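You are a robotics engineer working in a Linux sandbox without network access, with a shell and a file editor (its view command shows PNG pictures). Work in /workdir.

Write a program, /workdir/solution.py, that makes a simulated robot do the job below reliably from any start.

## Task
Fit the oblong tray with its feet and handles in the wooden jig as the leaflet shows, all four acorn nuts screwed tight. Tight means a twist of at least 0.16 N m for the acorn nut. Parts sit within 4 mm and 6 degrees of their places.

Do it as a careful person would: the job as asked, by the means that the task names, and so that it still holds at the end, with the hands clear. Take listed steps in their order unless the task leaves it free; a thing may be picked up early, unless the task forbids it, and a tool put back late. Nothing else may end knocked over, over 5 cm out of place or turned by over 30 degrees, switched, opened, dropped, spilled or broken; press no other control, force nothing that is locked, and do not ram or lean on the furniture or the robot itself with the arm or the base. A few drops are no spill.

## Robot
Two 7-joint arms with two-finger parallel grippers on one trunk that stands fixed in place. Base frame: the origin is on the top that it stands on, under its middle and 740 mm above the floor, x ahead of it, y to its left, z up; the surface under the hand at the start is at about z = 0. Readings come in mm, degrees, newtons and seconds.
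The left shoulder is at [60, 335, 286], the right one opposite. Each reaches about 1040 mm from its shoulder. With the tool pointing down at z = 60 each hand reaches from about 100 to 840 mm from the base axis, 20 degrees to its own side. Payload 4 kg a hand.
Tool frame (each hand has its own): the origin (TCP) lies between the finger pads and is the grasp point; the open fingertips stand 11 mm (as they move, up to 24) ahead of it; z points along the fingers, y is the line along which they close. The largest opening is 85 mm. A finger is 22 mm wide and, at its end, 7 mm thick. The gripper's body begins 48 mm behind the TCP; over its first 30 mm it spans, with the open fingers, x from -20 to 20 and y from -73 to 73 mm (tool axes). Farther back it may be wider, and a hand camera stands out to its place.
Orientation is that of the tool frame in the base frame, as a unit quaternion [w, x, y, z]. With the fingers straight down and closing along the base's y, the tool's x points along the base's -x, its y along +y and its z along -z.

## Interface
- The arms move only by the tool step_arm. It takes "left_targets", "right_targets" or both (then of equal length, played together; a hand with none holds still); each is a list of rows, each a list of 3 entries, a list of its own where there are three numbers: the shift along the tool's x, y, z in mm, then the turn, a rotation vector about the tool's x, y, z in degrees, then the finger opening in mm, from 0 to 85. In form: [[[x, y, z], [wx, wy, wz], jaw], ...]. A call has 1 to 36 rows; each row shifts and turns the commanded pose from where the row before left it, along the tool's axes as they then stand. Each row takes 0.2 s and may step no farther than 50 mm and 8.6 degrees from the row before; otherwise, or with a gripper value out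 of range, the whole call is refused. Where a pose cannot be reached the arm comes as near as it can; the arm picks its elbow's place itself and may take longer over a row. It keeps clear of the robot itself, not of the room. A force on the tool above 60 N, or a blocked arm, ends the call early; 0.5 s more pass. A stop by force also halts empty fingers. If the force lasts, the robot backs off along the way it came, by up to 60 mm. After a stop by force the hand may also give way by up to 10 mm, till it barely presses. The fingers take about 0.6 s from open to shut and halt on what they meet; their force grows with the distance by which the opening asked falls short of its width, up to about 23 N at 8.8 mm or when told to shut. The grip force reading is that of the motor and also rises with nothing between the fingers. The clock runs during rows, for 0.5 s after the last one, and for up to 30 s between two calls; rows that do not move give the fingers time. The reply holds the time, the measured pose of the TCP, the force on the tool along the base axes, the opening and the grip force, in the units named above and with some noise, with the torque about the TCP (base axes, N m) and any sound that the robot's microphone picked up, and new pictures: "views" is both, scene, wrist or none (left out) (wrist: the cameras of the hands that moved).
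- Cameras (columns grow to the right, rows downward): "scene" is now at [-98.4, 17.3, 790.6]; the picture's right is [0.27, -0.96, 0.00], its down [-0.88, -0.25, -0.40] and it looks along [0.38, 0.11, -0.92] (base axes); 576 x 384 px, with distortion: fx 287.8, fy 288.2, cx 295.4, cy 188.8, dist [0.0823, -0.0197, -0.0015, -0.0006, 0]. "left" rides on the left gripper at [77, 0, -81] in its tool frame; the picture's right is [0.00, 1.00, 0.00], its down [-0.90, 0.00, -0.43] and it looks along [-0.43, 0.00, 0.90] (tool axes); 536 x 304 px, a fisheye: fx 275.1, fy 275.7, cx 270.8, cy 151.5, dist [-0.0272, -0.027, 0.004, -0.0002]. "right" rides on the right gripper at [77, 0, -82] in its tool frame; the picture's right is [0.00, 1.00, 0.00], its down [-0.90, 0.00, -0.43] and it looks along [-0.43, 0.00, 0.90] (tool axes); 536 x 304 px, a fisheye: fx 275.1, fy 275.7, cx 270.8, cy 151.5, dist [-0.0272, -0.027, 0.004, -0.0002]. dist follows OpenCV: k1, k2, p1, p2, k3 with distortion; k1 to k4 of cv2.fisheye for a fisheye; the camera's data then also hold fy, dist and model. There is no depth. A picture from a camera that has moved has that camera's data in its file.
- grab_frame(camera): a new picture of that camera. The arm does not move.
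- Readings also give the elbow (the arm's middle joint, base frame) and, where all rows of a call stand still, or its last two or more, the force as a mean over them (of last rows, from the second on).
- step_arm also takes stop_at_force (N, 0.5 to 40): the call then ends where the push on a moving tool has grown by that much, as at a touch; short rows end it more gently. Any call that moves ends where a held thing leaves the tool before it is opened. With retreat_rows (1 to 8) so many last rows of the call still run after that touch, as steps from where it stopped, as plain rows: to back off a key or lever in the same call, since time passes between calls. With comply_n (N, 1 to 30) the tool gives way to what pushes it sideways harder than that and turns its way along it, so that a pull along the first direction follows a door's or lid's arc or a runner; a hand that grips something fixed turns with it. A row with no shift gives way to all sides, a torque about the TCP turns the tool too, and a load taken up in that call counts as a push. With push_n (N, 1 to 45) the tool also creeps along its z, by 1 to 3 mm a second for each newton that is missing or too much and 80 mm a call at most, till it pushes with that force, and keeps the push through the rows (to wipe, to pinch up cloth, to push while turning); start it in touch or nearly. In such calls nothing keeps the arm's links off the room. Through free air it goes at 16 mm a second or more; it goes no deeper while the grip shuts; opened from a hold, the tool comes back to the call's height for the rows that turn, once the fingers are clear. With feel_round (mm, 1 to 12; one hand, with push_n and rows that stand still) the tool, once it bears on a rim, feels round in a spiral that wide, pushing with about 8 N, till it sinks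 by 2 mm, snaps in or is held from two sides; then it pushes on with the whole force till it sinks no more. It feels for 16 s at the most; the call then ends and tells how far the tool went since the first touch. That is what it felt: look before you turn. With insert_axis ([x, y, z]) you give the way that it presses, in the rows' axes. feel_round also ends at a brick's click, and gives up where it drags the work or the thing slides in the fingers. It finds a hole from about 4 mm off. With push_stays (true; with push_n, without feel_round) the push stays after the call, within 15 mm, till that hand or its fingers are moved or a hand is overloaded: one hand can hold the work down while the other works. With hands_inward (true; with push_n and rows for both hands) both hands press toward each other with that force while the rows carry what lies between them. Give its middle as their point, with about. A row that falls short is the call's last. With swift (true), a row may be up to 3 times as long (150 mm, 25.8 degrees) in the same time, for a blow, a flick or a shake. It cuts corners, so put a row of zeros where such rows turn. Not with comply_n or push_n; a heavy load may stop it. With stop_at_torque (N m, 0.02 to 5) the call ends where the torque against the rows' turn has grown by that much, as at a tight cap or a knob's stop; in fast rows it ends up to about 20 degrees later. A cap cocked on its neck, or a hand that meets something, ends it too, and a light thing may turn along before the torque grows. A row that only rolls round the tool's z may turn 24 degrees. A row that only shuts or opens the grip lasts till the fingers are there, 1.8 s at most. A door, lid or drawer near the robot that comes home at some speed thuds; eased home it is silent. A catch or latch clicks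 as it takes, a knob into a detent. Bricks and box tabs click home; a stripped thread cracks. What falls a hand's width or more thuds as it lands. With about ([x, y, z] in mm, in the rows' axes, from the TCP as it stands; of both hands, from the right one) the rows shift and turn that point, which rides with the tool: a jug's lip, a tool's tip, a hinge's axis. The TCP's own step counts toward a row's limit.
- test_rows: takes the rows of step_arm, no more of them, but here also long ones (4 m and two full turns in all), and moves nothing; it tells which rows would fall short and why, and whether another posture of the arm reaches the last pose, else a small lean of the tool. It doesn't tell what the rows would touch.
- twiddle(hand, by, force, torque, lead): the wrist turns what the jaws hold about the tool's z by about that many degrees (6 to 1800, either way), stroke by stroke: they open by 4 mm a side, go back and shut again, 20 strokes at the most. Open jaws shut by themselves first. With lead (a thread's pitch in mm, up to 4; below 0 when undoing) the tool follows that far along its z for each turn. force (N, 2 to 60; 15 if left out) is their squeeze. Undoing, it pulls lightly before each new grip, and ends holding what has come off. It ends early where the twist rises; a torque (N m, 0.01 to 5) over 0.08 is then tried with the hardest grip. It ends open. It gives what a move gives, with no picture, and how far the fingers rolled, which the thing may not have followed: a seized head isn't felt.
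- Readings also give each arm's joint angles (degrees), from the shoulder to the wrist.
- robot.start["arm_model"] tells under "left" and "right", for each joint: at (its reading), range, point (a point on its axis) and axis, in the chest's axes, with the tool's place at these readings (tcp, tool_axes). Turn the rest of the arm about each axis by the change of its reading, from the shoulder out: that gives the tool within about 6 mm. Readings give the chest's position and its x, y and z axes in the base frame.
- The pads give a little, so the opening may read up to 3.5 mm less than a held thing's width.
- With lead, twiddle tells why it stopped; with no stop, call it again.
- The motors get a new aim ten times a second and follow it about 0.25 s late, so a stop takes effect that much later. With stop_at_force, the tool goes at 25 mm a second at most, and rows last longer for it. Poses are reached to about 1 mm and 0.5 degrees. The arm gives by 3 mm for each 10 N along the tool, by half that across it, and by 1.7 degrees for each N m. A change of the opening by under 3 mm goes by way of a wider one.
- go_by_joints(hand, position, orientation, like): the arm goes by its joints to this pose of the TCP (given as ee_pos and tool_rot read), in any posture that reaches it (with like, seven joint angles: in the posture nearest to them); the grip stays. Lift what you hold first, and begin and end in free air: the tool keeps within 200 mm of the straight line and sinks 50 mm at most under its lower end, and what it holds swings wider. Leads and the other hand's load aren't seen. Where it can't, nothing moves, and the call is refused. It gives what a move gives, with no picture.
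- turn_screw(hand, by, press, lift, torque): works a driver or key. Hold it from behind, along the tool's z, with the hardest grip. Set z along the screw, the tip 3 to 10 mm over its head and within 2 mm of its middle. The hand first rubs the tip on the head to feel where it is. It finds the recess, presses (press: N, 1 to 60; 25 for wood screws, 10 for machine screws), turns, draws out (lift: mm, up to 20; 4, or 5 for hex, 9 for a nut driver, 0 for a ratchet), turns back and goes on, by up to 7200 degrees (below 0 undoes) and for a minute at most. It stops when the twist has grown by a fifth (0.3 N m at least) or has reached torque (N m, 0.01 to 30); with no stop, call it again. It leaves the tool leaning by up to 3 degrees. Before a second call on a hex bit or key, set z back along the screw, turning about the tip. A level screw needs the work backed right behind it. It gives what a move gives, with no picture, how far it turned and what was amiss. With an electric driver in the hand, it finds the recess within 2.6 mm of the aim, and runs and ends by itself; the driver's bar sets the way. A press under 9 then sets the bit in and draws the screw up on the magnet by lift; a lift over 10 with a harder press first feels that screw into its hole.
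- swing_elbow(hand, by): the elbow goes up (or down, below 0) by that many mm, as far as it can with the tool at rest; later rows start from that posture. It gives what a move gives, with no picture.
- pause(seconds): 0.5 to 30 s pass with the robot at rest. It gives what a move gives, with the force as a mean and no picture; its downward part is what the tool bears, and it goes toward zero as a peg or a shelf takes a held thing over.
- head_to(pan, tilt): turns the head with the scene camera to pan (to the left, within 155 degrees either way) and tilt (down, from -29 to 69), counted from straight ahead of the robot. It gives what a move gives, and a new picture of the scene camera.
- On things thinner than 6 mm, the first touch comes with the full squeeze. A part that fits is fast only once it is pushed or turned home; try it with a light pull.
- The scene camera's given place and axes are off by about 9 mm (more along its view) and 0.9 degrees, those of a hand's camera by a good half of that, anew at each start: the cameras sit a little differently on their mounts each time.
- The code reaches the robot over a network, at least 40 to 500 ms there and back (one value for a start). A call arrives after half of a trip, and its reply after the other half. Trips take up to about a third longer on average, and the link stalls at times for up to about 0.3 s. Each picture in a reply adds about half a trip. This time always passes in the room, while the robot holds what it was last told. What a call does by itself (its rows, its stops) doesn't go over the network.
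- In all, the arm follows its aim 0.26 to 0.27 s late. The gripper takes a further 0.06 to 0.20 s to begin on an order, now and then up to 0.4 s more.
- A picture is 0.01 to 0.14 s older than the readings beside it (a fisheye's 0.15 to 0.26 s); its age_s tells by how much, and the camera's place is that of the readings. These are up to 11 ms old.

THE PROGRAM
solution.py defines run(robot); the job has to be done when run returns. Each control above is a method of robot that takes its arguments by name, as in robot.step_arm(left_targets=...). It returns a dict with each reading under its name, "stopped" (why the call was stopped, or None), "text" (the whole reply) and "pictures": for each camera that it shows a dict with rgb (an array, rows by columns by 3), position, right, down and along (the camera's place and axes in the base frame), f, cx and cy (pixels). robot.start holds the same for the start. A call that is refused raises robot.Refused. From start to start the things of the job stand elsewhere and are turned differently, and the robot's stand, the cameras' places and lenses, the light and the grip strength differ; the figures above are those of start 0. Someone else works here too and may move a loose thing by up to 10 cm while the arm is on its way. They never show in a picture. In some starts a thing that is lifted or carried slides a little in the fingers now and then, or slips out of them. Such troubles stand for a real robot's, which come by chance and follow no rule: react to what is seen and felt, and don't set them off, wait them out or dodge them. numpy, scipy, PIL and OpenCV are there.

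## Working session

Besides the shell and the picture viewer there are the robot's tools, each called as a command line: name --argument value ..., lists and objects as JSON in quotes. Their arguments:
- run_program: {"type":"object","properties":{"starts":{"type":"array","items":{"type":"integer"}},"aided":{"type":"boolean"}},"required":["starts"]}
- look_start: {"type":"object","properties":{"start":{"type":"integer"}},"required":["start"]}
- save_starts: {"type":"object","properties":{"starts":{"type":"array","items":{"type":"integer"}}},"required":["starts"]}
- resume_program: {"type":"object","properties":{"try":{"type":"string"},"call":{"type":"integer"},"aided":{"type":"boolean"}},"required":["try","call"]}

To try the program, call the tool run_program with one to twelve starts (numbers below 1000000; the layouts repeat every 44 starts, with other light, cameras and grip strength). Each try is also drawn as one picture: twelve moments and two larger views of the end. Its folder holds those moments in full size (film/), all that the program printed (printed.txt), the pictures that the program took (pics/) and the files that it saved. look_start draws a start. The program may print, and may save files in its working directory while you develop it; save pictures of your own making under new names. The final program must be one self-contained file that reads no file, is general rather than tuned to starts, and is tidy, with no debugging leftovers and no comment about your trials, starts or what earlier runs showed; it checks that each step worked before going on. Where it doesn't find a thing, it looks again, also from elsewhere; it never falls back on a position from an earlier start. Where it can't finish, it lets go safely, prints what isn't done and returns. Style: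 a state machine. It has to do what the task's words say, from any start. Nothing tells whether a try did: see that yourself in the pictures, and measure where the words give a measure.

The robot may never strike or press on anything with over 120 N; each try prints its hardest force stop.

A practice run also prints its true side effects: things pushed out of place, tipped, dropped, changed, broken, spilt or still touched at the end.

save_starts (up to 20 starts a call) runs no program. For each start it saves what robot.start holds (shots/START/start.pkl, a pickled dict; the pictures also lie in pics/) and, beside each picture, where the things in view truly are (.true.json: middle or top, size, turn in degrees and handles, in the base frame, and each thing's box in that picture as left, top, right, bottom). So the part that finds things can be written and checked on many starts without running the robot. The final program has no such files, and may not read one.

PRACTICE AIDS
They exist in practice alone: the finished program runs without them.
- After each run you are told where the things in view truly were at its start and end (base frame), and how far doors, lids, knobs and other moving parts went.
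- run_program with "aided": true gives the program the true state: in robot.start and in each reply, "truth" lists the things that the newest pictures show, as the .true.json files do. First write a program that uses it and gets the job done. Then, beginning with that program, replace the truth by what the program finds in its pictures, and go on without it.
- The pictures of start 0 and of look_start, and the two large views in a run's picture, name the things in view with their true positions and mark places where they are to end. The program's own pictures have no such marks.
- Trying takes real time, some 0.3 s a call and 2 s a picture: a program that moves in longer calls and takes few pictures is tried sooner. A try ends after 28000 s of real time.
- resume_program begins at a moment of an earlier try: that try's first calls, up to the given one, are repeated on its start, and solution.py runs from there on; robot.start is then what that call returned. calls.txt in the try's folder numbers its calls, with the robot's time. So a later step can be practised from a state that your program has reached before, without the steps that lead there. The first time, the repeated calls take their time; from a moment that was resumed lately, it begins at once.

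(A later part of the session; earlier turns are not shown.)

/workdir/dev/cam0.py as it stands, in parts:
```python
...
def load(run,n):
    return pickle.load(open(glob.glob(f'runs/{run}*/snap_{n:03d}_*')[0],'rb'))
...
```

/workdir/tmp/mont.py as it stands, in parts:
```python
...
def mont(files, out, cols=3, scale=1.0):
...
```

```bash
cd /workdir && cat dev/lib1.py && cat tmp/ba.py && cat tmp/hand.py && cat tmp/leaf.py && cat tmp/wall.py && cat tmp/mont.py && cat dev/cam0.py
```

```text
import numpy as np, cv2, pickle
from scipy.spatial.transform import Rotation as Rot
np.set_printoptions(precision=2,suppress=True,linewidth=170)
def Rq(q): return Rot.from_quat([q[1],q[2],q[3],q[0]]).as_matrix()
def qR(R):
    q=Rot.from_matrix(R).as_quat(); return [float(q[3]),float(q[0]),float(q[1]),float(q[2])]
def Rz(d): return Rot.from_euler('z',d,degrees=True).as_matrix()
def Ry(d): return Rot.from_euler('y',d,degrees=True).as_matrix()
def Rx(d): return Rot.from_euler('x',d,degrees=True).as_matrix()
DOWN=np.diag([-1.,1,-1])
def down(yaw=0,pitch=0,roll=0): return Rz(yaw)@Ry(-pitch)@Rx(roll)@DOWN
def A(*a): return np.array(a,float)
class Bot:
    def __init__(s,robot):
        s.r=robot; s.last=robot.start; s.n=0; s.truth=robot.start.get('truth')
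        s.jaw={h:min(85,robot.start[h+'_gripper_width']) for h in('left','right')}
        s.cmd={h:s.pose(h) for h in('left','right')}
    def up(s,o):
        if 'left_ee_pos' in o: s.last=o
        if o.get('truth'): s.truth=o['truth']
        if o.get('stopped'): print('   STOP',o['stopped'][:130])
        extra={k:v for k,v in o.items() if not k.startswith('stopped') and k not in('taken','stopped','text','time','truth','pictures','head pan, tilt') and not k.startswith(('left_','right_','chest','left joints','right joints'))}
        if extra: print('   ',extra)
        return o
    def pose(s,h): return np.array(s.last[h+'_ee_pos']),Rq(s.last[h+'_tool_rot'])
    def sync(s,h): s.cmd[h]=s.pose(h)
    def rows(s,h,way,jaw=None,step=40,astep=8):
        p,R=s.cmd[h]; rows=[]
        if jaw is None: jaw=s.jaw[h]
        for p1,R1 in way:
            p1=np.array(p1,float); R1=R if R1 is None else R1
            rv=Rot.from_matrix(R.T@R1).as_rotvec()
            n=int(max(1,np.ceil(np.linalg.norm(p1-p)/step),np.ceil(np.degrees(np.linalg.norm(rv))/astep)))
            dR=Rot.from_rotvec(rv/n).as_matrix()
            for i in range(n):
                rows.append([(R.T@((p1-p)/n)).tolist(),np.degrees(rv/n).tolist(),float(jaw)]); R=R@dR
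            p=p1
        return rows,(p,R)
    def move(s,h,way,jaw=None,step=40,astep=8,still=0,**kw):
        rows,end=s.rows(h,way,jaw,step,astep)
        if jaw is not None: s.jaw[h]=jaw
        rows+=[[[0,0,0],[0,0,0],s.jaw[h]]]*still
        s.cmd[h]=end
        for i in range(0,len(rows),36):
            o=s.up(s.r.step_arm(**{h+'_targets':rows[i:i+36]},**kw))
            if o['stopped'] or 'push_n' in kw or 'comply_n' in kw or np.linalg.norm(s.pose(h)[0]-end[0])>5 and i+36>=len(rows): s.sync(h)
            if o['stopped']: break
        return o
    def to(s,h,p,R=None,**kw): return s.move(h,[(p,R)],**kw)
    def by(s,h,d,**kw): return s.to(h,s.cmd[h][0]+d,None,**kw)
    def fine(s,h,p,R,tol=0.4,n=6):
        p=np.array(p,float); s.to(h,p,R,still=2)
        for i in range(n):
            q,Q=s.pose(h); e=p-q; ea=Rot.from_matrix(R@Q.T).as_rotvec()
            if np.linalg.norm(e[:2])<tol and abs(e[2])<1 and np.degrees(np.linalg.norm(ea))<0.4: break
            s.to(h,s.cmd[h][0]+0.6*e,Rot.from_rotvec(0.6*ea).as_matrix()@s.cmd[h][1],still=2)
        print('   fine',i,p-s.pose(h)[0])
    def grip(s,h,jaw,n=1,**kw):
        s.jaw[h]=jaw
        o=s.up(s.r.step_arm(**{h+'_targets':[[[0,0,0],[0,0,0],jaw]]*n},**kw))
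        if 'push_n' in kw or 'comply_n' in kw: s.sync(h)
        return o
    def snap(s,cam,tag=''):
        o=s.r.grab_frame(camera=cam); s.up(o)
        pic=o['pictures'][cam]
        pickle.dump(dict(pic=pic,last={k:v for k,v in s.last.items() if k not in('pictures',)},truth=o.get('truth')),open(f'snap_{s.n:03d}_{tag}.pkl','wb')); s.n+=1
        return pic
    def tell(s,name):
        for t in s.truth:
            if name in t['name']: print('   ',t['name'],t['centre'],t['yaw'],t['tilt'],t['foot_top_z'])
    def show(s,h,tag=''):
        o=s.last
        print(tag,'t',o['time'],h[0],o[h+'_ee_pos'],np.round(Rot.from_matrix(Rq(o[h+'_tool_rot'])@DOWN.T).as_euler('xyz',degrees=True),1),'F',o[h+'_force'],'T',o[h+'_wrist_torque'],'w',o[h+'_gripper_width'],o[h+'_gripper_force'])
CAM=np.array([77,0,-81.5])
def campose(target,dist,yaw,elev):
    R=down(yaw,(90-elev)-25.5)
    along=R@np.array([-0.43,0,0.903])
    return np.array(target,float)-along*dist-R@CAM,R
def spiral(r,n,turns):
    t=np.linspace(0,1,n+1); a=t*turns*2*np.pi; rr=r*np.minimum(1,t*1.5)
    return np.stack([rr*np.cos(a),rr*np.sin(a),0*a],1)
def wiggle(b,h,xy,r=1.2,push=3,n=24,turns=3):
    c=A(xy[0],xy[1],b.cmd[h][0][2])
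    return b.move(h,[(c+d,None) for d in spiral(r,n,turns)]+[(c,None)],push_n=push,still=2)
import sys; sys.path[:0]=['dev','tmp']
from cam0 import *; from mont import mont
from scipy.optimize import least_squares
from scipy.ndimage import map_coordinates
np.set_printoptions(precision=2,suppress=True,linewidth=150)
def square(cx,cy,hx,hy,z,n,inset):
    P=[];N=[]
    for (ax,sg) in((0,1),(0,-1),(1,1),(1,-1)):
        h=(hx,hy); t=np.linspace(-h[1-ax]+inset,h[1-ax]-inset,n)
        p=np.zeros((n,3)); p[:,ax]=sg*h[ax]; p[:,1-ax]=t; p+=[cx,cy,z]; nn=np.zeros((n,3)); nn[:,ax]=sg
        P.append(p);N.append(nn)
    return np.vstack(P),np.vstack(N)
def model(q):
    x,y,a,z,L,W,pa,pb,s=q
    P,N=square(0,0,L/2,W/2,z,24,5); pol=[-np.ones(len(P))];Ps=[P];Ns=[N]
    for i in(1,-1):
        for j in(1,-1):
            p,n=square(i*pa,j*pb,s/2,s/2,z,4,4);Ps.append(p);Ns.append(n);pol.append(np.ones(len(p)))
    R=Rot.from_euler('z',a,degrees=True).as_matrix()
    return np.vstack(Ps)@R.T+[x,y,0],np.vstack(Ns)@R.T,np.concatenate(pol)
def fmask():
    m=np.ones((304,536),np.uint8)
    for poly in ([(160,195),(185,195),(192,245),(180,304),(25,304),(55,255),(105,250),(135,208)],[(352,195),(395,195),(410,212),(435,250),(490,255),(510,304),(365,304),(345,245)]):
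        cv2.fillPoly(m,[np.array(poly)],0)
    return m
M=fmask()
def search(cam,g,P,N,pol,rng):
    uv=cam.proj(P); T=np.cross(N,[0,0,1]); t=cam.proj(P+T)-uv; t/=np.linalg.norm(t,axis=1)[:,None]
    n=np.stack([t[:,1],-t[:,0]],1); n*=np.sign(np.sum(n*(cam.proj(P+N)-uv),1))[:,None]
    s=np.arange(-rng-1,rng+1.01,0.25)
    pts=uv[:,None,None]+n[:,None,None]*s[None,:,None,None]+t[:,None,None]*np.array([-1,0,1])[None,None,:,None]
    v=map_coordinates(g,[pts[...,1],pts[...,0]],order=3,mode='nearest',prefilter=False).mean(2)
    d=(v[:,4:]-v[:,:-4])*pol[:,None]; ss=s[2:-2]
    k=np.clip(d.argmax(1),1,len(ss)-2); i=np.arange(len(k)); a,b,c=d[i,k-1],d[i,k],d[i,k+1]
    off=ss[k]+0.25*np.clip(0.5*(a-c)/(a-2*b+c-1e-9),-1,1)
    ok=(b>3)&(b>=a)&(b>=c)&(uv[:,0]>5)&(uv[:,0]<530)&(uv[:,1]>4)&(uv[:,1]<300)
    ok&=M[np.clip(uv[:,1].astype(int),0,303),np.clip(uv[:,0].astype(int),0,535)]>0
    ok&=np.hypot(uv[:,0]-270,uv[:,1]-151)<270
    return uv+n*off[:,None],n,ok,b
def run(ids,nc,q0,c0):
    pics=[load(*n)["pic"] for n in ids]; gs=[p['rgb'].astype(np.float32).mean(2) for p in pics]
    x=np.concatenate([q0,c0,np.zeros(nc-6)])
    for it,rng in enumerate((14,10,5,3,2,1.5,1.5)):
        P,N,pol=model(x[:9]); obs=[search(Cam(p,x[9:]),g,P,N,pol,rng) for p,g in zip(pics,gs)]
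        if it<2:
            obs=[(t,n,ok&(pol<0),b) for t,n,ok,b in obs]
        def res(x,split=False):
            P=model(x[:9])[0]; r=[np.sum((Cam(p,x[9:]).proj(P)-t)*n,1)[ok] for p,(t,n,ok,b) in zip(pics,obs)]
            return r if split else np.concatenate(r+[(x[4:9]-q0[4:9])*(10 if it<2 else 0.001)])
        x=least_squares(res,x,loss='cauchy',f_scale=max(0.3,rng/6)).x
    print(x[:9],x[9:]); print('med',np.array([np.median(np.abs(r)) for r in res(x,True)]))
    # per-view jig pose
    for p,(t,n,ok,b) in zip(pics,obs):
        c=Cam(p,x[9:]); f=lambda d:np.sum((c.proj(model(x[:9]+np.r_[d,np.zeros(5)])[0])-t)*n,1)[ok]
        print(least_squares(f,np.zeros(4),loss='cauchy',f_scale=.3).x,end=' ')
    print()
    return x
if __name__=='__main__':
    q0=np.array([388,47,90,16,268,158,101,51,23.])
    for ids in(range(0,12),range(19,31)):
        for nc in(6,9): run(ids,nc,q0)
import sys,pickle,numpy as np,cv2,glob
exec(open('src/a_head.py').read()); exec(open('src/b_shapes.py').read()); exec(open('src/c_view.py').read())
sys.path.insert(0,'tmp'); from mont import mont
ims=[]
for f in sorted(glob.glob('runs/023_start0/snap*')):
    d=pickle.load(open(f,'rb')); p=d['pic']; L=Lens(p,vec(3.48,-11.03,-11.96,-0.43,-0.5,0.06)); t=np.array(d['last']['right_ee_pos'])
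    xs=np.arange(130,-130,-.5); zs=np.arange(260,-40,-.5)
    P=np.stack(np.broadcast_arrays(t[0]+xs[None,:],t[1],t[2]+zs[:,None]),-1); uv=L.project(P).astype(np.float32)
    im=cv2.remap(p['rgb'],uv[...,0],uv[...,1],cv2.INTER_CUBIC); im=(255*(im/255.)**0.6).astype(np.uint8)
    for k in range(0,520,40): im[::4,(k+20)%520]=(255,0,0)
    for k in range(0,600,40): im[k,::4]=(255,0,0)
    im[520,:]=(0,255,0); im[:,260]=(0,255,0)
    ims.append(im[...,::-1])
mont(ims,'tmp/m.png',3,1)
import sys,pickle,numpy as np,cv2,glob,json
exec(open('src/a_head.py').read()); exec(open('src/b_shapes.py').read()); exec(open('src/c_view.py').read())
sys.path.insert(0,'tmp'); from mont import mont
ML=vec(3.48,-11.03,-11.96,-0.43,-0.5,0.06)
def lines(im,L,P,pairs,col,k):
    for a,b in pairs:
        t=np.linspace(0,1,30)[:,None]; uv=L.project(P[a]*(1-t)+P[b]*t)
        cv2.polylines(im,[np.round(((uv+.5)*k-.5)*16).astype(np.int32)],False,col,1,cv2.LINE_AA,4)
ims=[]
fs=[sorted(glob.glob('runs/021_start0/snap*'))[0],sorted(glob.glob('runs/023_start0/snap*'))[0]]+sorted(glob.glob('runs/003_start0/snap*'))[:2]
pics=[pickle.load(open(f,'rb')) for f in fs]; pics=[p['pic'] if 'pic' in p else p for p in pics]
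for p in pics:
    L=Lens(p,ML); k=1.7; im=cv2.resize(p['rgb'][...,::-1],None,fx=k,fy=k,interpolation=cv2.INTER_CUBIC)
    P=carry(upright(717,136,0,-88),[(-210,-96.5,0),(210,-96.5,0),(210,40,265),(-210,40,265),(210,96.5,0),(-210,96.5,0)])
    lines(im,L,P,[(0,1),(1,2),(2,3),(3,0),(1,4),(4,5),(5,0),(2,4),(3,5)],(0,255,0),k)
    P=box((-70,65),(-28,28),(85,115)); lines(im,L,P,[(0,1),(2,3),(4,5),(6,7),(0,2),(1,3),(4,6),(5,7),(0,4),(1,5),(2,6),(3,7)],(0,255,0),k)
    P=lathe([(50,0),(50,45)],16); lines(im,L,P,[(i+o,(i+1)%16+o) for i in range(16) for o in (0,16)],(255,255,0),k)
    P=np.array([(-30,0,115),(-110,0,760.)]); lines(im,L,P,[(0,1)],(0,0,255),k)
    P=lathe([(46,0),(46,150)],16)+(60,-330,0); lines(im,L,P,[(i+o,(i+1)%16+o) for i in range(16) for o in (0,16)],(255,255,0),k)
    ims.append(im)
mont(ims,'tmp/m.png',2,1)
import sys,pickle,numpy as np,cv2
exec(open('src/a_head.py').read()); exec(open('src/b_shapes.py').read()); exec(open('src/c_view.py').read())
sys.path.insert(0,'tmp'); from mont import mont
ims=[]
for s in (1,29,4,13,20,10):
    st=pickle.load(open(f'shots/{s}/start.pkl','rb')); p=st['pictures']['scene']; L=Lens(p)
    for z in (0,-740):
        xs=np.arange(1300,-500,-4.); ys=np.arange(900,-900,-4.)
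        P=np.stack(np.broadcast_arrays(xs[:,None],ys[None,:],z),-1); uv=L.project(P).astype(np.float32)
        im=cv2.remap(p['rgb'],uv[...,0],uv[...,1],cv2.INTER_LINEAR)
        for y in (-400,-500,-600,400,500,600): c=int((900-y)/4); im[::4,c]=(255,0,0)
        ims.append(im[...,::-1])
mont(ims,'tmp/m.png',4,1)
import sys, cv2, numpy as np
def mont(files, out, cols=3, scale=1.0):
    ims=[cv2.imread(f) if isinstance(f,str) else f for f in files]
    ims=[cv2.resize(i,None,fx=scale,fy=scale,interpolation=cv2.INTER_CUBIC) for i in ims]
    h=max(i.shape[0] for i in ims); w=max(i.shape[1] for i in ims)
    rows=(len(ims)+cols-1)//cols
    M=np.zeros((rows*h,cols*w,3),np.uint8)
    for k,i in enumerate(ims):
        M[(k//cols)*h:(k//cols)*h+i.shape[0],(k%cols)*w:(k%cols)*w+i.shape[1]]=i
    cv2.imwrite(out,M)
if __name__=='__main__':
    mont(sys.argv[4:],sys.argv[1],int(sys.argv[2]),float(sys.argv[3]))
import numpy as np, cv2, pickle, glob
from scipy.spatial.transform import Rotation as Rot
class Cam:
    def __init__(s,pic,corr=None):
        s.pic=pic; s.rgb=pic['rgb']; s.p=np.array(pic['position'],float)
        R=np.array([pic['right'],pic['down'],pic['along']],float).T
        u,_,v=np.linalg.svd(R); s.R=u@v
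        s.f=np.array([pic['f'],pic['fy']]); s.c=np.array([pic['cx'],pic['cy']]); s.k=np.array(pic['dist'],float); s.fish=pic['model']=='fisheye'
        if corr is not None:
            s.p=s.p+s.R@corr[:3]; s.R=s.R@Rot.from_rotvec(np.radians(corr[3:6])).as_matrix()
            if len(corr)>6: s.f=s.f*(1+corr[6]/100); 
            if len(corr)>7: s.c=s.c+corr[7:9]
    def proj(s,P):
        Q=(np.asarray(P,float)-s.p)@s.R
        if s.fish:
            r=np.hypot(Q[...,0],Q[...,1])+1e-9; t=np.arctan2(r,Q[...,2]); t2=t*t; k=s.k
            d=t*(1+t2*(k[0]+t2*(k[1]+t2*(k[2]+t2*k[3]))))
            return Q[...,:2]*(d/r)[...,None]*s.f+s.c
        x=Q[...,0]/Q[...,2];y=Q[...,1]/Q[...,2];r2=x*x+y*y;k=s.k
        g=1+r2*(k[0]+r2*(k[1]+r2*k[4]))
        return np.stack([x*g+2*k[2]*x*y+k[3]*(r2+2*x*x),y*g+k[2]*(r2+2*y*y)+2*k[3]*x*y],-1)*s.f+s.c
    def ray(s,uv):
        m=(np.asarray(uv,float)-s.c)/s.f; d=np.linalg.norm(m,axis=-1)+1e-12; t=d.copy(); k=s.k
        for _ in range(12):
            t2=t*t; t=d/(1+t2*(k[0]+t2*(k[1]+t2*(k[2]+t2*k[3]))))
        return np.concatenate([m*(np.sin(t)/d)[...,None],np.cos(t)[...,None]],-1)@s.R.T
    def hit(s,uv,z):
        r=s.ray(uv); return s.p+r*((z-s.p[2])/r[...,2])[...,None]
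    def rect(s,c,yaw,z,size,res):
        a=np.radians(yaw); u=np.arange(-size[0]/2,size[0]/2+1e-6,res); v=np.arange(size[1]/2,-size[1]/2-1e-6,-res)
        U,V=np.meshgrid(u,v); P=np.stack([c[0]+U*np.cos(a)-V*np.sin(a),c[1]+U*np.sin(a)+V*np.cos(a),0*U+z],-1)
        m=s.proj(P).astype(np.float32); return cv2.remap(s.rgb,m[...,0],m[...,1],cv2.INTER_CUBIC)
def load(run,n):
    return pickle.load(open(glob.glob(f'runs/{run}*/snap_{n:03d}_*')[0],'rb'))
def grid(im,res,step=10):
    im=im.copy(); h,w=im.shape[:2]
    for i in np.arange(-30,31)*step:
        x=int(round((w-1)/2+i/res)); y=int(round((h-1)/2+i/res)); L=14 if i%50==0 else 6
        cv2.line(im,(x,0),(x,L),(0,255,0)); cv2.line(im,(0,y),(L,y),(0,255,0))
    return im
```

```bash
cd /workdir && python tmp/mont.py tmp/m.png 3 1.0 shots/0/pics/000_scene.png shots/1/pics/000_scene.png shots/4/pics/000_scene.png shots/10/pics/000_scene.png shots/13/pics/000_scene.png shots/17/pics/000_scene.png shots/0/pics/000_left.png shots/0/pics/000_right.png shots/1/pics/000_right.png; cat shots/0/pics/000_scene.true.json | head -c 1500; ls runs/003_start0 runs/004_start0 runs/007_start0 runs/011_start0 runs/014_start0 runs/015_start0 | head -150
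```

```text
{"time_s": 0.0, "things": [{"name": "tray foot", "centre": [242.0, 104.0, 24.0], "size": [23.0, 23.0, 47.0], "yaw": -92.0, "tilt": 0, "foot_top_z": [0.0, 47.0], "box": [292, 178, 302, 190]}, {"name": "tray foot", "centre": [261.0, 17.0, 24.0], "size": [23.0, 23.0, 47.0], "yaw": 95.0, "tilt": 0, "foot_top_z": [0.0, 47.0], "box": [323, 180, 333, 192]}, {"name": "tray foot", "centre": [348.0, -113.0, 24.0], "size": [23.0, 23.0, 47.0], "yaw": -56.0, "tilt": 0, "foot_top_z": [0.0, 47.0], "box": [371, 165, 383, 177]}, {"name": "tray foot", "centre": [526.0, -305.0, 24.0], "size": [23.0, 23.0, 47.0], "yaw": 172.0, "tilt": 0, "foot_top_z": [0.0, 47.0], "box": [443, 129, 456, 142]}, {"name": "oblong tray", "centre": [326.0, 377.0, 12.0], "size": [300.0, 200.0, 24.0], "yaw": 25.0, "tilt": 0, "foot_top_z": [0.0, 24.0], "box": [184, 96, 253, 183]}, {"name": "tray handle", "centre": [105.0, -205.0, 25.0], "size": [20.0, 124.0, 50.0], "yaw": -114.0, "tilt": 0, "foot_top_z": [0.0, 51.0], "box": [382, 242, 411, 281]}, {"name": "tray handle", "centre": [208.0, -333.0, 25.0], "size": [20.0, 124.0, 50.0], "yaw": 89.0, "tilt": 0, "foot_top_z": [0.0, 51.0], "box": [443, 215, 461, 260]}, {"name": "acorn nut", "centre": [520.0, -188.0, 15.0], "size": [24.0, 24.0, 29.0], "yaw": -7.0, "tilt": 0, "foot_top_z": [0.0, 29.0], "box": [405, 126, 415, 135]}, {"name": "acorn nut", "centre": [257.0, -146.0, 15.0], "size": [24.0, 24.0, 29.0], "yaw": 94.0, "tilt": 0, "foot_top_z": [0.0, 29.0], "box": [378, 197,runs/003_start0:
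calls.txt
film
film.png
pics
printed.txt
snap_000_leaf.pkl
snap_001_leaf.pkl
snap_002_leaf.pkl
snap_003_leaf.pkl
snap_004_leaf.pkl
snap_005_leaf.pkl
snap_006_leaf.pkl
snap_007_tray.pkl
snap_008_tray.pkl
snap_009_tray.pkl
snap_010_tray.pkl
snap_011_part.pkl
snap_012_part.pkl
snap_013_part.pkl
snap_014_part.pkl
snap_015_part.pkl
snap_016_part.pkl
snap_017_handle.pkl
snap_018_handle.pkl
snap_019_handle.pkl
snap_020_handle.pkl
snap_021_jig.pkl
solution.py

runs/004_start0:
calls.txt
film
film.png
pics
printed.txt
snap_000_jigleft.pkl
snap_001_jigleft.pkl
snap_002_jigleft.pkl
snap_003_jigleft.pkl
snap_004_jigleft.pkl
snap_005_jigleft.pkl
snap_006_jigleft.pkl
snap_007_jigleft.pkl
snap_008_jigleft.pkl
snap_009_jigleft.pkl
snap_010_jigleft.pkl
snap_011_jigleft.pkl
snap_012_tray.pkl
snap_013_tray.pkl
snap_014_tray.pkl
snap_015_tray.pkl
snap_016_tray.pkl
snap_017_tray.pkl
snap_018_tray.pkl
snap_019_jigright.pkl
snap_020_jigright.pkl
snap_021_jigright.pkl
snap_022_jigright.pkl
snap_023_jigright.pkl
snap_024_jigright.pkl
snap_025_jigright.pkl
snap_026_jigright.pkl
snap_027_jigright.pkl
snap_028_jigright.pkl
snap_029_jigright.pkl
snap_030_jigright.pkl
snap_031_foot.pkl
snap_032_foot.pkl
snap_033_foot.pkl
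snap_034_foot.pkl
snap_035_foot.pkl
snap_036_nut.pkl
snap_037_nut.pkl
snap_038_nut.pkl
snap_039_nut.pkl
snap_040_nut.pkl
snap_041_handle.pkl
snap_042_handle.pkl
snap_043_handle.pkl
snap_044_handle.pkl
snap_045_handle.pkl
solution.py

runs/007_start0:
calls.txt
film
film.png
pics
printed.txt
snap_000_pre.pkl
snap_001_held.pkl
snap_002_over.pkl
snap_003_after.pkl
snap_004_pre.pkl
snap_005_held.pkl
snap_006_over.pkl
snap_007_after.pkl
snap_008_pre.pkl
snap_009_held.pkl
snap_010_over.pkl
snap_011_after.pkl
snap_012_pre.pkl
snap_013_held.pkl
snap_014_over.pkl
snap_015_after.pkl
solution.py

runs/011_start0:
calls.txt
film
film.png
pics
printed.txt
snap_000_tray.pkl
snap_001_tray.pkl
snap_002_tray.pkl
snap_003_own.pkl
solution.py

runs/014_start0:
calls.txt
film
film.png
pics
printed.txt
snap_000_pre.pkl
snap_001_at.pkl
snap_002_held.pkl
snap_003_over.pkl
snap_004_down.pkl
solution.py

runs/015_start0:
calls.txt
film
film.png
pics
printed.txt
snap_000_released.pkl
snap_001_nutpre.pkl
snap_002_nutgrip.pkl
snap_003_nutheld.pkl
snap_004_nutover.pkl
snap_005_down.pkl
solution.py
```

View /workdir/tmp/m.png

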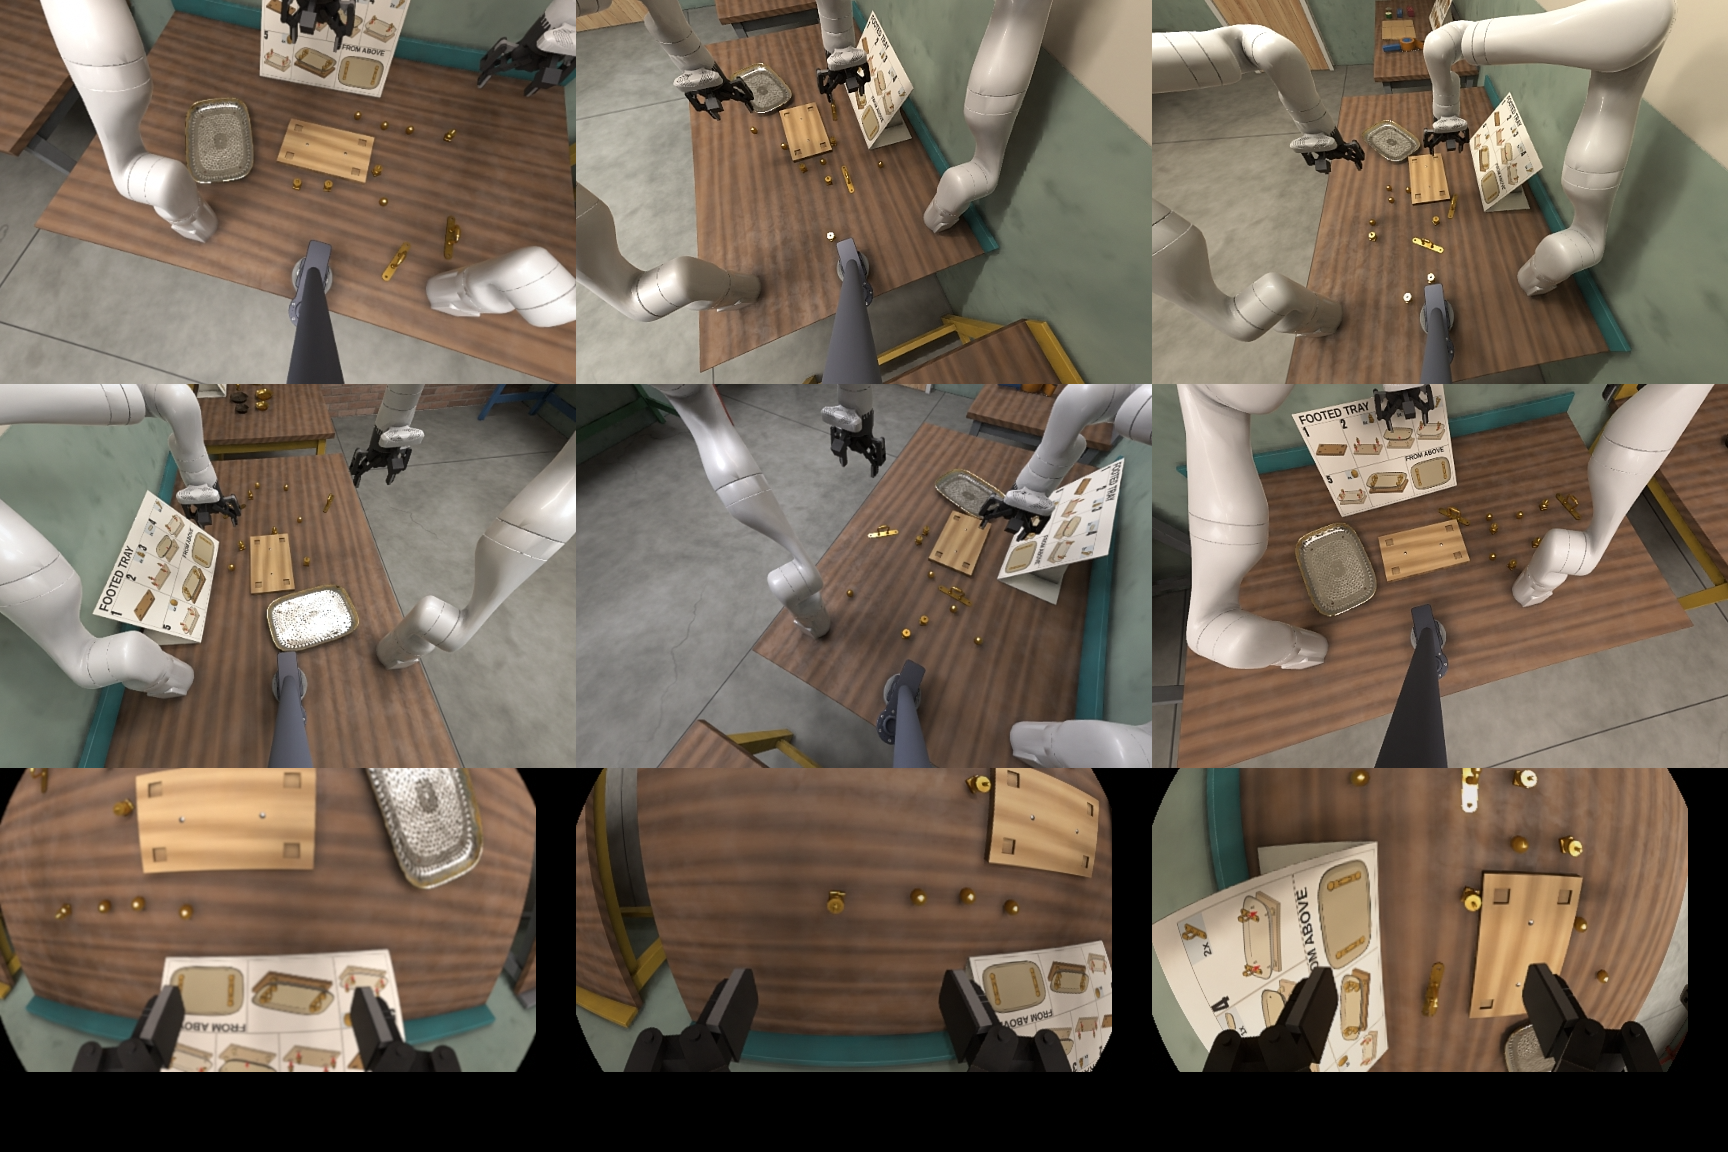

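```bash
cd /workdir && cat > tmp/show.py <<'EOF'
import sys,pickle,glob,cv2
sys.path.insert(0,'tmp'); from mont import mont
cols=int(sys.argv[1]); sc=float(sys.argv[2]); ims=[]
for a in sys.argv[3:]:
    r,n=a.split(':')
    for k in n.split(','):
        f=glob.glob(f'runs/{r}*/snap_{int(k):03d}_*')[0]; d=pickle.load(open(f,'rb')); p=d['pic'] if 'pic' in d else d
        im=p['rgb'][...,::-1].copy(); cv2.putText(im,f.split('/')[1][:3]+' '+f.split('snap_')[1][:-4],(5,15),0,0.5,(0,255,0)); ims.append(im)
mont(ims,'tmp/m.png',cols,sc)
EOF
python tmp/show.py 3 1.15 011:0,1,3 007:0,1,2 014:0,2,3 015:1,3,4
```

```text
(no output)
```

View /workdir/tmp/m.png

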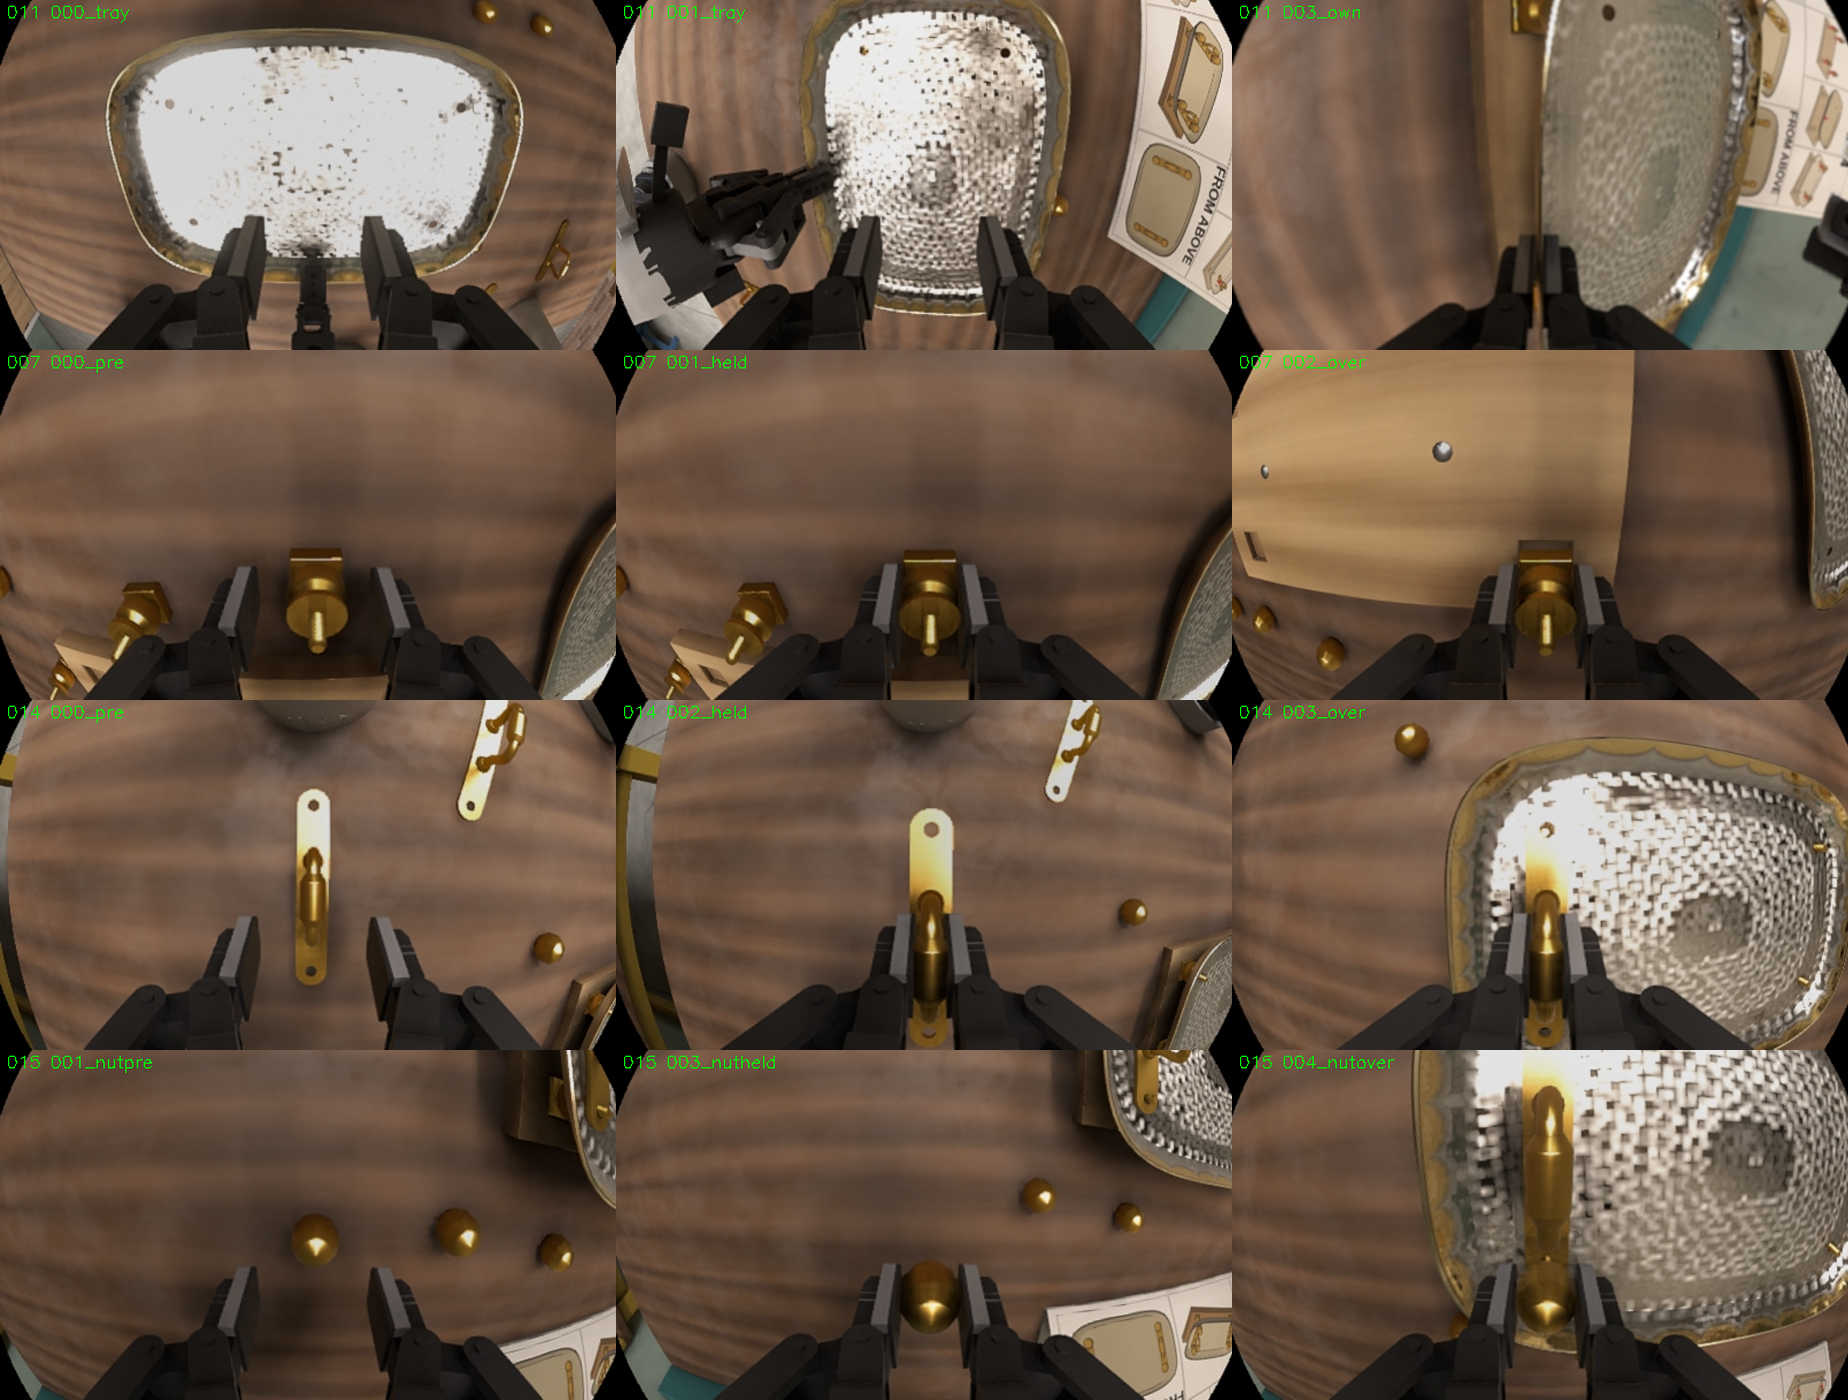

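```bash
cd /workdir && python - <<'EOF'
import pickle,numpy as np,json
np.set_printoptions(precision=1,suppress=True,linewidth=200)
st=pickle.load(open('shots/0/start.pkl','rb'))
print(st.keys()); print(json.dumps(st['arm_model'])[:2500])
for s in range(30):
    st=pickle.load(open(f'shots/{s}/start.pkl','rb'))
    print(s,st['chest position'],st['left_ee_pos'],st['left_elbow'],st['left_joint angles'][6],st['right_ee_pos'],st['right_elbow'],st['right_joint angles'][6],st['head pan, tilt'],np.round(st['pictures']['scene']['position']))
EOF
cat dev/e15.py dev/e17.py dev/e20.py dev/e11.py dev/e13.py
```

```text
dict_keys(['stopped', 'text', 'time', 'left_ee_pos', 'left_tool_rot', 'left_force', 'left_wrist_torque', 'left_gripper_width', 'left_gripper_force', 'left_joint angles', 'left_elbow', 'right_ee_pos', 'right_tool_rot', 'right_force', 'right_wrist_torque', 'right_gripper_width', 'right_gripper_force', 'right_joint angles', 'right_elbow', 'chest position', 'chest axes', 'head pan, tilt', 'pictures', 'arm_model'])
{"left": {"at": [-0.17, 22.5, -42.72, 80.97, 15.13, 82.3, 137.7], "range": [[-175.0, 175.0], [-126.0, 126.0], [-175.0, 175.0], [2.0, 145.0], [-175.0, 175.0], [-117.0, 117.0], [-175.0, 175.0]], "point": [[60.0, 330.0, -128.3], [60.0, 335.4, 0.0], [140.5, 342.0, 194.4], [217.0, 337.5, 390.4], [365.7, 193.6, 364.4], [443.1, 122.8, 350.4], [443.1, 122.4, 182.9]], "axis": [[0.0, 0.0, -1.0], [-0.003, 1.0, 0.0], [0.3826, 0.0011, 0.9239], [0.6246, 0.7366, -0.2596], [0.7324, -0.6678, -0.1326], [0.6737, 0.739, -0.0009], [0.0004, -0.0015, -1.0]], "slides": [false, false, false, false, false, false, false], "tcp": [443.1, 122.2, 40.9], "tool_axes": [[-1.0, 0.0009, -0.0004], [0.0009, 1.0, -0.0015], [0.0004, -0.0015, -1.0]]}, "right": {"at": [-43.09, 38.63, -85.6, 92.0, 38.65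, 85.64, 135.25], "range": [[-175.0, 175.0], [-126.0, 126.0], [-175.0, 175.0], [2.0, 145.0], [-175.0, 175.0], [-117.0, 117.0], [-175.0, 175.0]], "point": [[60.0, -330.0, -128.3], [56.3, -333.9, 0.0], [147.9, -428.3, 164.4], [240.5, -514.3, 332.7], [384.9, -364.3, 321.0], [459.8, -289.8, 313.0], [459.9, -289.7, 145.6]], "axis": [[0.0, 0.0, 1.0], [0.6831, 0.7303, 0.0], [-0.4559, 0.4265, -0.7812], [-0.5164, 0.5881, 0.6225], [-0.7086, -0.7016, 0.0752], [-0.7037, 0.7105, -0.0005], [-0.001, -0.0003, 1.0]], "slides": [false, false, false, false, false, false, false], "tcp": [460.0, -289.6, 3.5], "tool_axes": [[-1.0, 0.0005, -0.001], [0.0005, 1.0, 0.0003], [0.001, 0.0003, -1.0]]}}
0 [-0.0, 0.1, 285.7] [443.1, 122.3, 326.6] [218.5, 337.4, 675.4] 137.7 [460.2, -289.7, 289.4] [241.4, -513.4, 617.6] 135.2 [15.7, 66.4] [-98.  17. 791.]
1 [0.1, -0.0, 285.8] [510.8, 185.8, 258.0] [266.1, 366.6, 647.1] 144.3 [437.8, -140.3, 287.0] [210.2, -341.9, 681.1] 140.2 [-18.8, 65.5] [-98. -21. 792.]
2 [0.1, 0.1, 285.8] [542.4, 33.4, 286.4] [307.9, 238.8, 615.6] 140.0 [476.4, -432.9, 276.2] [220.3, -272.4, 671.1] -146.6 [18.0, 57.4] [-87.  24. 802.]
3 [-0.1, -0.1, 285.8] [447.6, 106.2, 247.5] [229.2, 303.0, 667.6] 139.2 [512.3, -264.2, 302.3] [244.8, -428.3, 649.7] 149.4 [7.1, 63.2] [-92.   8. 794.]
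4 [-0.1, 0.0, 285.8] [402.6, 222.6, 287.3] [199.3, 454.9, 660.6] 131.5 [449.3, -98.5, 267.6] [233.8, -305.6, 669.1] 137.7 [-8.8, 55.5] [-82. -12. 804.]
5 [0.1, 0.1, 285.9] [499.0, 215.8, 306.8] [274.0, 433.9, 637.5] 137.2 [534.4, -236.2, 243.5] [294.0, -424.4, 621.2] 142.8 [-5.3, 58.1] [-85.  -7. 801.]
6 [-0.1, -0.1, 285.7] [390.1, 243.3, 333.8] [208.7, 499.8, 639.9] 126.2 [449.3, -98.0, 267.8] [233.4, -302.8, 668.3] 137.8 [20.7, 62.5] [-95.  25. 795.]
7 [-0.1, 0.1, 285.9] [425.1, 174.7, 296.1] [177.2, 353.3, 689.1] 145.6 [422.2, -182.8, 322.7] [170.3, -364.7, 690.2] 145.3 [10.9, 55.3] [-82.  15. 805.]
8 [-0.1, 0.1, 285.9] [439.5, 135.4, 255.6] [224.2, 335.7, 673.5] 138.1 [419.1, -188.8, 298.2] [175.2, -369.0, 691.5] 145.1 [26.8, 55.6] [-90.  36. 804.]
9 [-0.1, -0.0, 285.8] [543.5, 16.6, 278.9] [328.4, 248.6, 598.1] 133.8 [466.1, -419.3, 265.1] [214.0, -258.3, 670.6] -146.0 [13.3, 57.3] [-86.  18. 802.]
10 [-0.0, -0.1, 285.9] [429.1, 165.2, 262.7] [204.7, 360.1, 681.0] 140.2 [459.6, -290.0, 345.5] [206.3, -477.0, 649.1] 144.0 [-6.5, 57.9] [-85.  -9. 801.]
11 [0.0, 0.2, 285.9] [419.9, 187.1, 287.8] [166.6, 347.2, 691.9] 149.4 [479.7, -256.1, 284.4] [222.3, -424.1, 663.2] 148.2 [19.5, 61.6] [-93.  24. 796.]
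12 [-0.1, -0.1, 285.7] [372.8, -50.6, 269.9] [214.9, 209.7, 657.6] 122.3 [465.2, -557.4, 240.7] [241.2, -364.4, 662.8] -137.8 [-4.0, 64.1] [-93.  -5. 793.]
13 [0.0, 0.1, 285.8] [412.5, 354.4, 348.7] [195.6, 574.3, 599.4] 135.7 [456.5, -55.8, 267.9] [239.8, -265.1, 663.7] 137.4 [27.9, 60.1] [-96.  34. 798.]
14 [0.1, 0.1, 285.8] [443.1, 122.5, 335.3] [190.6, 303.1, 684.5] 145.1 [403.5, -220.9, 284.2] [179.8, -422.6, 680.4] 139.2 [1.5, 60.5] [-88.   2. 798.]
15 [-0.1, 0.0, 285.9] [423.2, 179.9, 255.2] [187.8, 350.9, 689.3] 145.7 [497.5, -219.3, 290.5] [262.0, -425.0, 644.9] 140.0 [0.2, 64.2] [-93.   0. 793.]
16 [-0.1, 0.2, 285.8] [452.0, 85.0, 307.8] [221.0, 286.3, 674.5] 140.6 [480.9, -342.4, 280.0] [209.3, -196.9, 657.5] -151.0 [3.9, 62.5] [-91.   5. 795.]
17 [-0.1, 0.1, 285.8] [536.0, -89.3, 255.5] [324.3, 142.0, 554.2] 133.7 [419.4, -624.6, 315.8] [199.4, -402.1, 675.8] -132.8 [-16.6, 68.8] [-102.  -17.  788.]
18 [0.1, 0.1, 285.8] [437.6, 141.8, 240.2] [228.2, 341.8, 671.7] 137.8 [420.8, -185.9, 318.5] [173.4, -366.8, 690.5] 145.5 [11.0, 66.2] [-97.  12. 791.]
19 [-0.1, -0.1, 285.8] [540.0, 60.8, 283.9] [294.8, 257.3, 624.3] 141.8 [415.4, -350.7, 274.6] [236.5, -91.1, 579.3] -123.3 [7.2, 60.6] [-88.   9. 797.]
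20 [-0.2, -0.2, 285.6] [421.9, 183.3, 256.5] [182.7, 348.7, 692.2] 146.5 [433.0, -154.9, 318.0] [194.3, -350.1, 682.2] 141.8 [-1.8, 56.7] [-83.  -2. 803.]
21 [0.1, 0.0, 285.9] [481.6, 251.7, 277.7] [238.6, 443.9, 652.6] 143.1 [451.8, -86.2, 284.9] [230.5, -292.8, 669.7] 138.1 [0.9, 56.6] [-83.   1. 803.]
22 [0.0, -0.1, 285.9] [539.1, 68.1, 308.3] [290.5, 264.0, 630.6] 142.9 [429.8, -424.1, 260.0] [221.2, -204.7, 658.5] -132.5 [4.5, 64.6] [-94.   5. 793.]
23 [0.0, -0.1, 285.8] [495.1, 224.3, 253.6] [235.0, 370.7, 665.8] 151.7 [504.5, -201.8, 276.7] [267.8, -399.3, 644.2] 141.0 [13.6, 53.4] [-81.  19. 807.]
24 [0.0, 0.0, 285.8] [441.4, 129.1, 307.7] [198.6, 316.9, 683.5] 142.8 [479.4, -255.5, 241.7] [231.8, -418.5, 660.4] 147.7 [-0.4, 59.2] [-86.  -0. 799.]
25 [0.1, -0.1, 285.8] [463.2, 284.5, 242.2] [235.6, 481.1, 634.0] 140.1 [433.7, -152.5, 329.3] [189.6, -349.4, 685.8] 142.1 [8.1, 55.5] [-82.  11. 804.]
26 [0.1, 0.1, 285.8] [538.1, 74.9, 296.2] [295.0, 271.7, 631.9] 142.1 [430.2, -331.8, 243.3] [189.8, -153.9, 647.2] -142.8 [7.7, 62.3] [-91.   9. 795.]
27 [0.3, -0.1, 285.9] [404.0, 219.7, 306.0] [182.5, 438.1, 673.0] 136.6 [436.4, -144.6, 304.7] [199.1, -338.9, 681.9] 141.8 [11.1, 64.7] [-95.  13. 793.]
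28 [0.1, 0.1, 285.7] [539.9, 62.8, 321.3] [306.2, 273.4, 624.9] 139.9 [396.1, -372.5, 299.6] [153.1, -569.5, 618.9] 141.5 [-4.0, 67.7] [-98.  -4. 789.]
29 [0.0, -0.0, 285.9] [456.9, 294.4, 336.0] [184.4, 448.9, 666.4] 150.8 [435.0, -149.0, 307.4] [193.6, -347.3, 684.9] 142.2 [-11.7, 59.0] [-87. -15. 800.]
def run(robot):
    b=Bot(robot); h='right'; b.jaw[h]=0
    def nut():
        b.snap(h,'n'); s=''
        for t in b.truth:
            if ('nut' in t['name'] or 'foot' in t['name']) and np.hypot(t['centre'][0]-432,t['centre'][1]+52)<30: s+=f"   {t['name']} {t['centre']} {t['yaw']} {t['tilt']} {t['foot_top_z']}"
        print(s)
    p,R=b.pose(h)
    b.to(h,p,down(-48),astep=16,push_n=2) if 0 else None
    def roll(a,n,jaw,dz=0): return [[[0,0,dz/n],[0,0,a/n],jaw]]*n
    o=b.up(robot.step_arm(right_targets=roll(48,3,0))); b.show(h,'first'); nut()
    for i in range(40):
        o=b.up(robot.step_arm(right_targets=roll(0,1,30)+roll(-96,4,30)+[[[0,0,0.2],[0,0,0],30]]+roll(0,1,0)))
        o=b.up(robot.step_arm(right_targets=roll(96,8,0),stop_at_torque=0.12)); b.show(h,f'stroke {i}')
        if i%4==0 or o['stopped']: nut()
        if o['stopped']: print(o['stopped']); break
def run(robot):
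    b=Bot(robot); h='right'; b.jaw[h]=0
    def nut():
        b.snap(h,'n'); s=''
        for t in b.truth:
            if ('nut' in t['name'] or 'foot' in t['name']) and np.hypot(t['centre'][0]-432,t['centre'][1]+52)<30: s+=f"   {t['name']} {t['centre']} {t['yaw']} {t['tilt']} {t['foot_top_z']}"
        print(s)
    def roll(a,n,jaw,dz=0): return [[[0,0,dz/n],[0,0,a/n],jaw]]*n
    for by,force,torque in((30,15,0.2),(30,60,0.25),(30,60,0.3),(40,60,0.4),(40,60,0.6),(40,60,1.0)):
        b.sync(h); b.grip(h,30); b.to(h,[432,-52,78],down(15)); b.show(h,'before')
        o=b.up(robot.twiddle(hand=h,by=by,force=force,torque=torque,lead=1)); b.show(h,f'tw {by} {force} {torque}'); print(o['text'].split('head pan')[1][20:]); nut()
def run(robot):
    b=Bot(robot); h='right'
    b.to('left',[400,150,200],down(90,-100),still=4); b.show('left')
    for yaw in (45,0,-45,-90,-135,-180):
        b.to(h,[400,-100,150],down(yaw),still=4,jaw=30); b.show(h)
        if yaw%90==0: b.snap('left','v')
def run(robot):
    b=Bot(robot); h='left'; b.jaw[h]=0
    def tt(cam='right'):
        b.snap(cam,'t')
        t=[t for t in b.truth if 'oblong' in t['name']][0]; print('      tray',t['centre'],t['yaw'],t['tilt'],t['foot_top_z']); return t
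    b.grip(h,14); b.show(h,'open'); tt()
    p,R=b.pose(h); b.to(h,p-35*R[:,2],R,step=5,stop_at_force=4); b.show(h,'back'); tt()
    b.by(h,[-20,0,100]); b.to('right',[450,-520,330],down(-60)); b.show('right')
    b.to(h,[330,0,220],down(-45)); b.to(h,[208,-333,150],down(0),jaw=45); b.show(h); print(b.last['left_joint angles'],b.last['left_elbow'])
    b.fine(h,[208,-333,90],down(-1)); b.snap(h,'pre'); b.tell('handle')
    b.fine(h,[208,-333,44],down(-1)); b.snap(h,'at'); b.grip(h,0); b.show(h,'grip'); b.tell('handle')
    b.by(h,[0,0,100],step=20,still=3); b.show(h,'lift'); b.snap(h,'held'); b.tell('handle')
    b.to(h,[380,-52,140],down(0)); b.fine(h,[379.1+.5,-52,44+62],down(0)); b.show(h); b.snap(h,'over'); b.tell('handle')
    b.by(h,[0,0,-22],step=0.7,stop_at_force=3); b.show(h,'down'); b.snap(h,'down'); b.tell('handle'); b.tell('foot')
def run(robot):
    b=Bot(robot); h='right'
    b.grip(h,25); b.show(h); b.by(h,[0,0,70],step=10); b.snap(h,'released'); b.tell('handle')
    R=down(0)
    b.to(h,[520,-188,150],R,jaw=45); b.fine(h,[520,-188,70],R); b.snap(h,'nutpre')
    b.fine(h,[520,-188,27.5],R); b.grip(h,0); b.show(h,'grip'); b.snap(h,'nutgrip')
    b.by(h,[0,0,110],step=20,still=3); b.show(h,'lift'); b.snap(h,'nutheld'); b.tell('nut')
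    b.to(h,[431.5,-52,140],R); b.fine(h,[431.5,-52,27.5+62],R); b.snap(h,'nutover'); b.tell('nut')
    b.by(h,[0,0,-14],step=0.7,stop_at_force=3); b.show(h,'down'); b.snap(h,'down'); b.tell('nut'); b.tell('foot')
```

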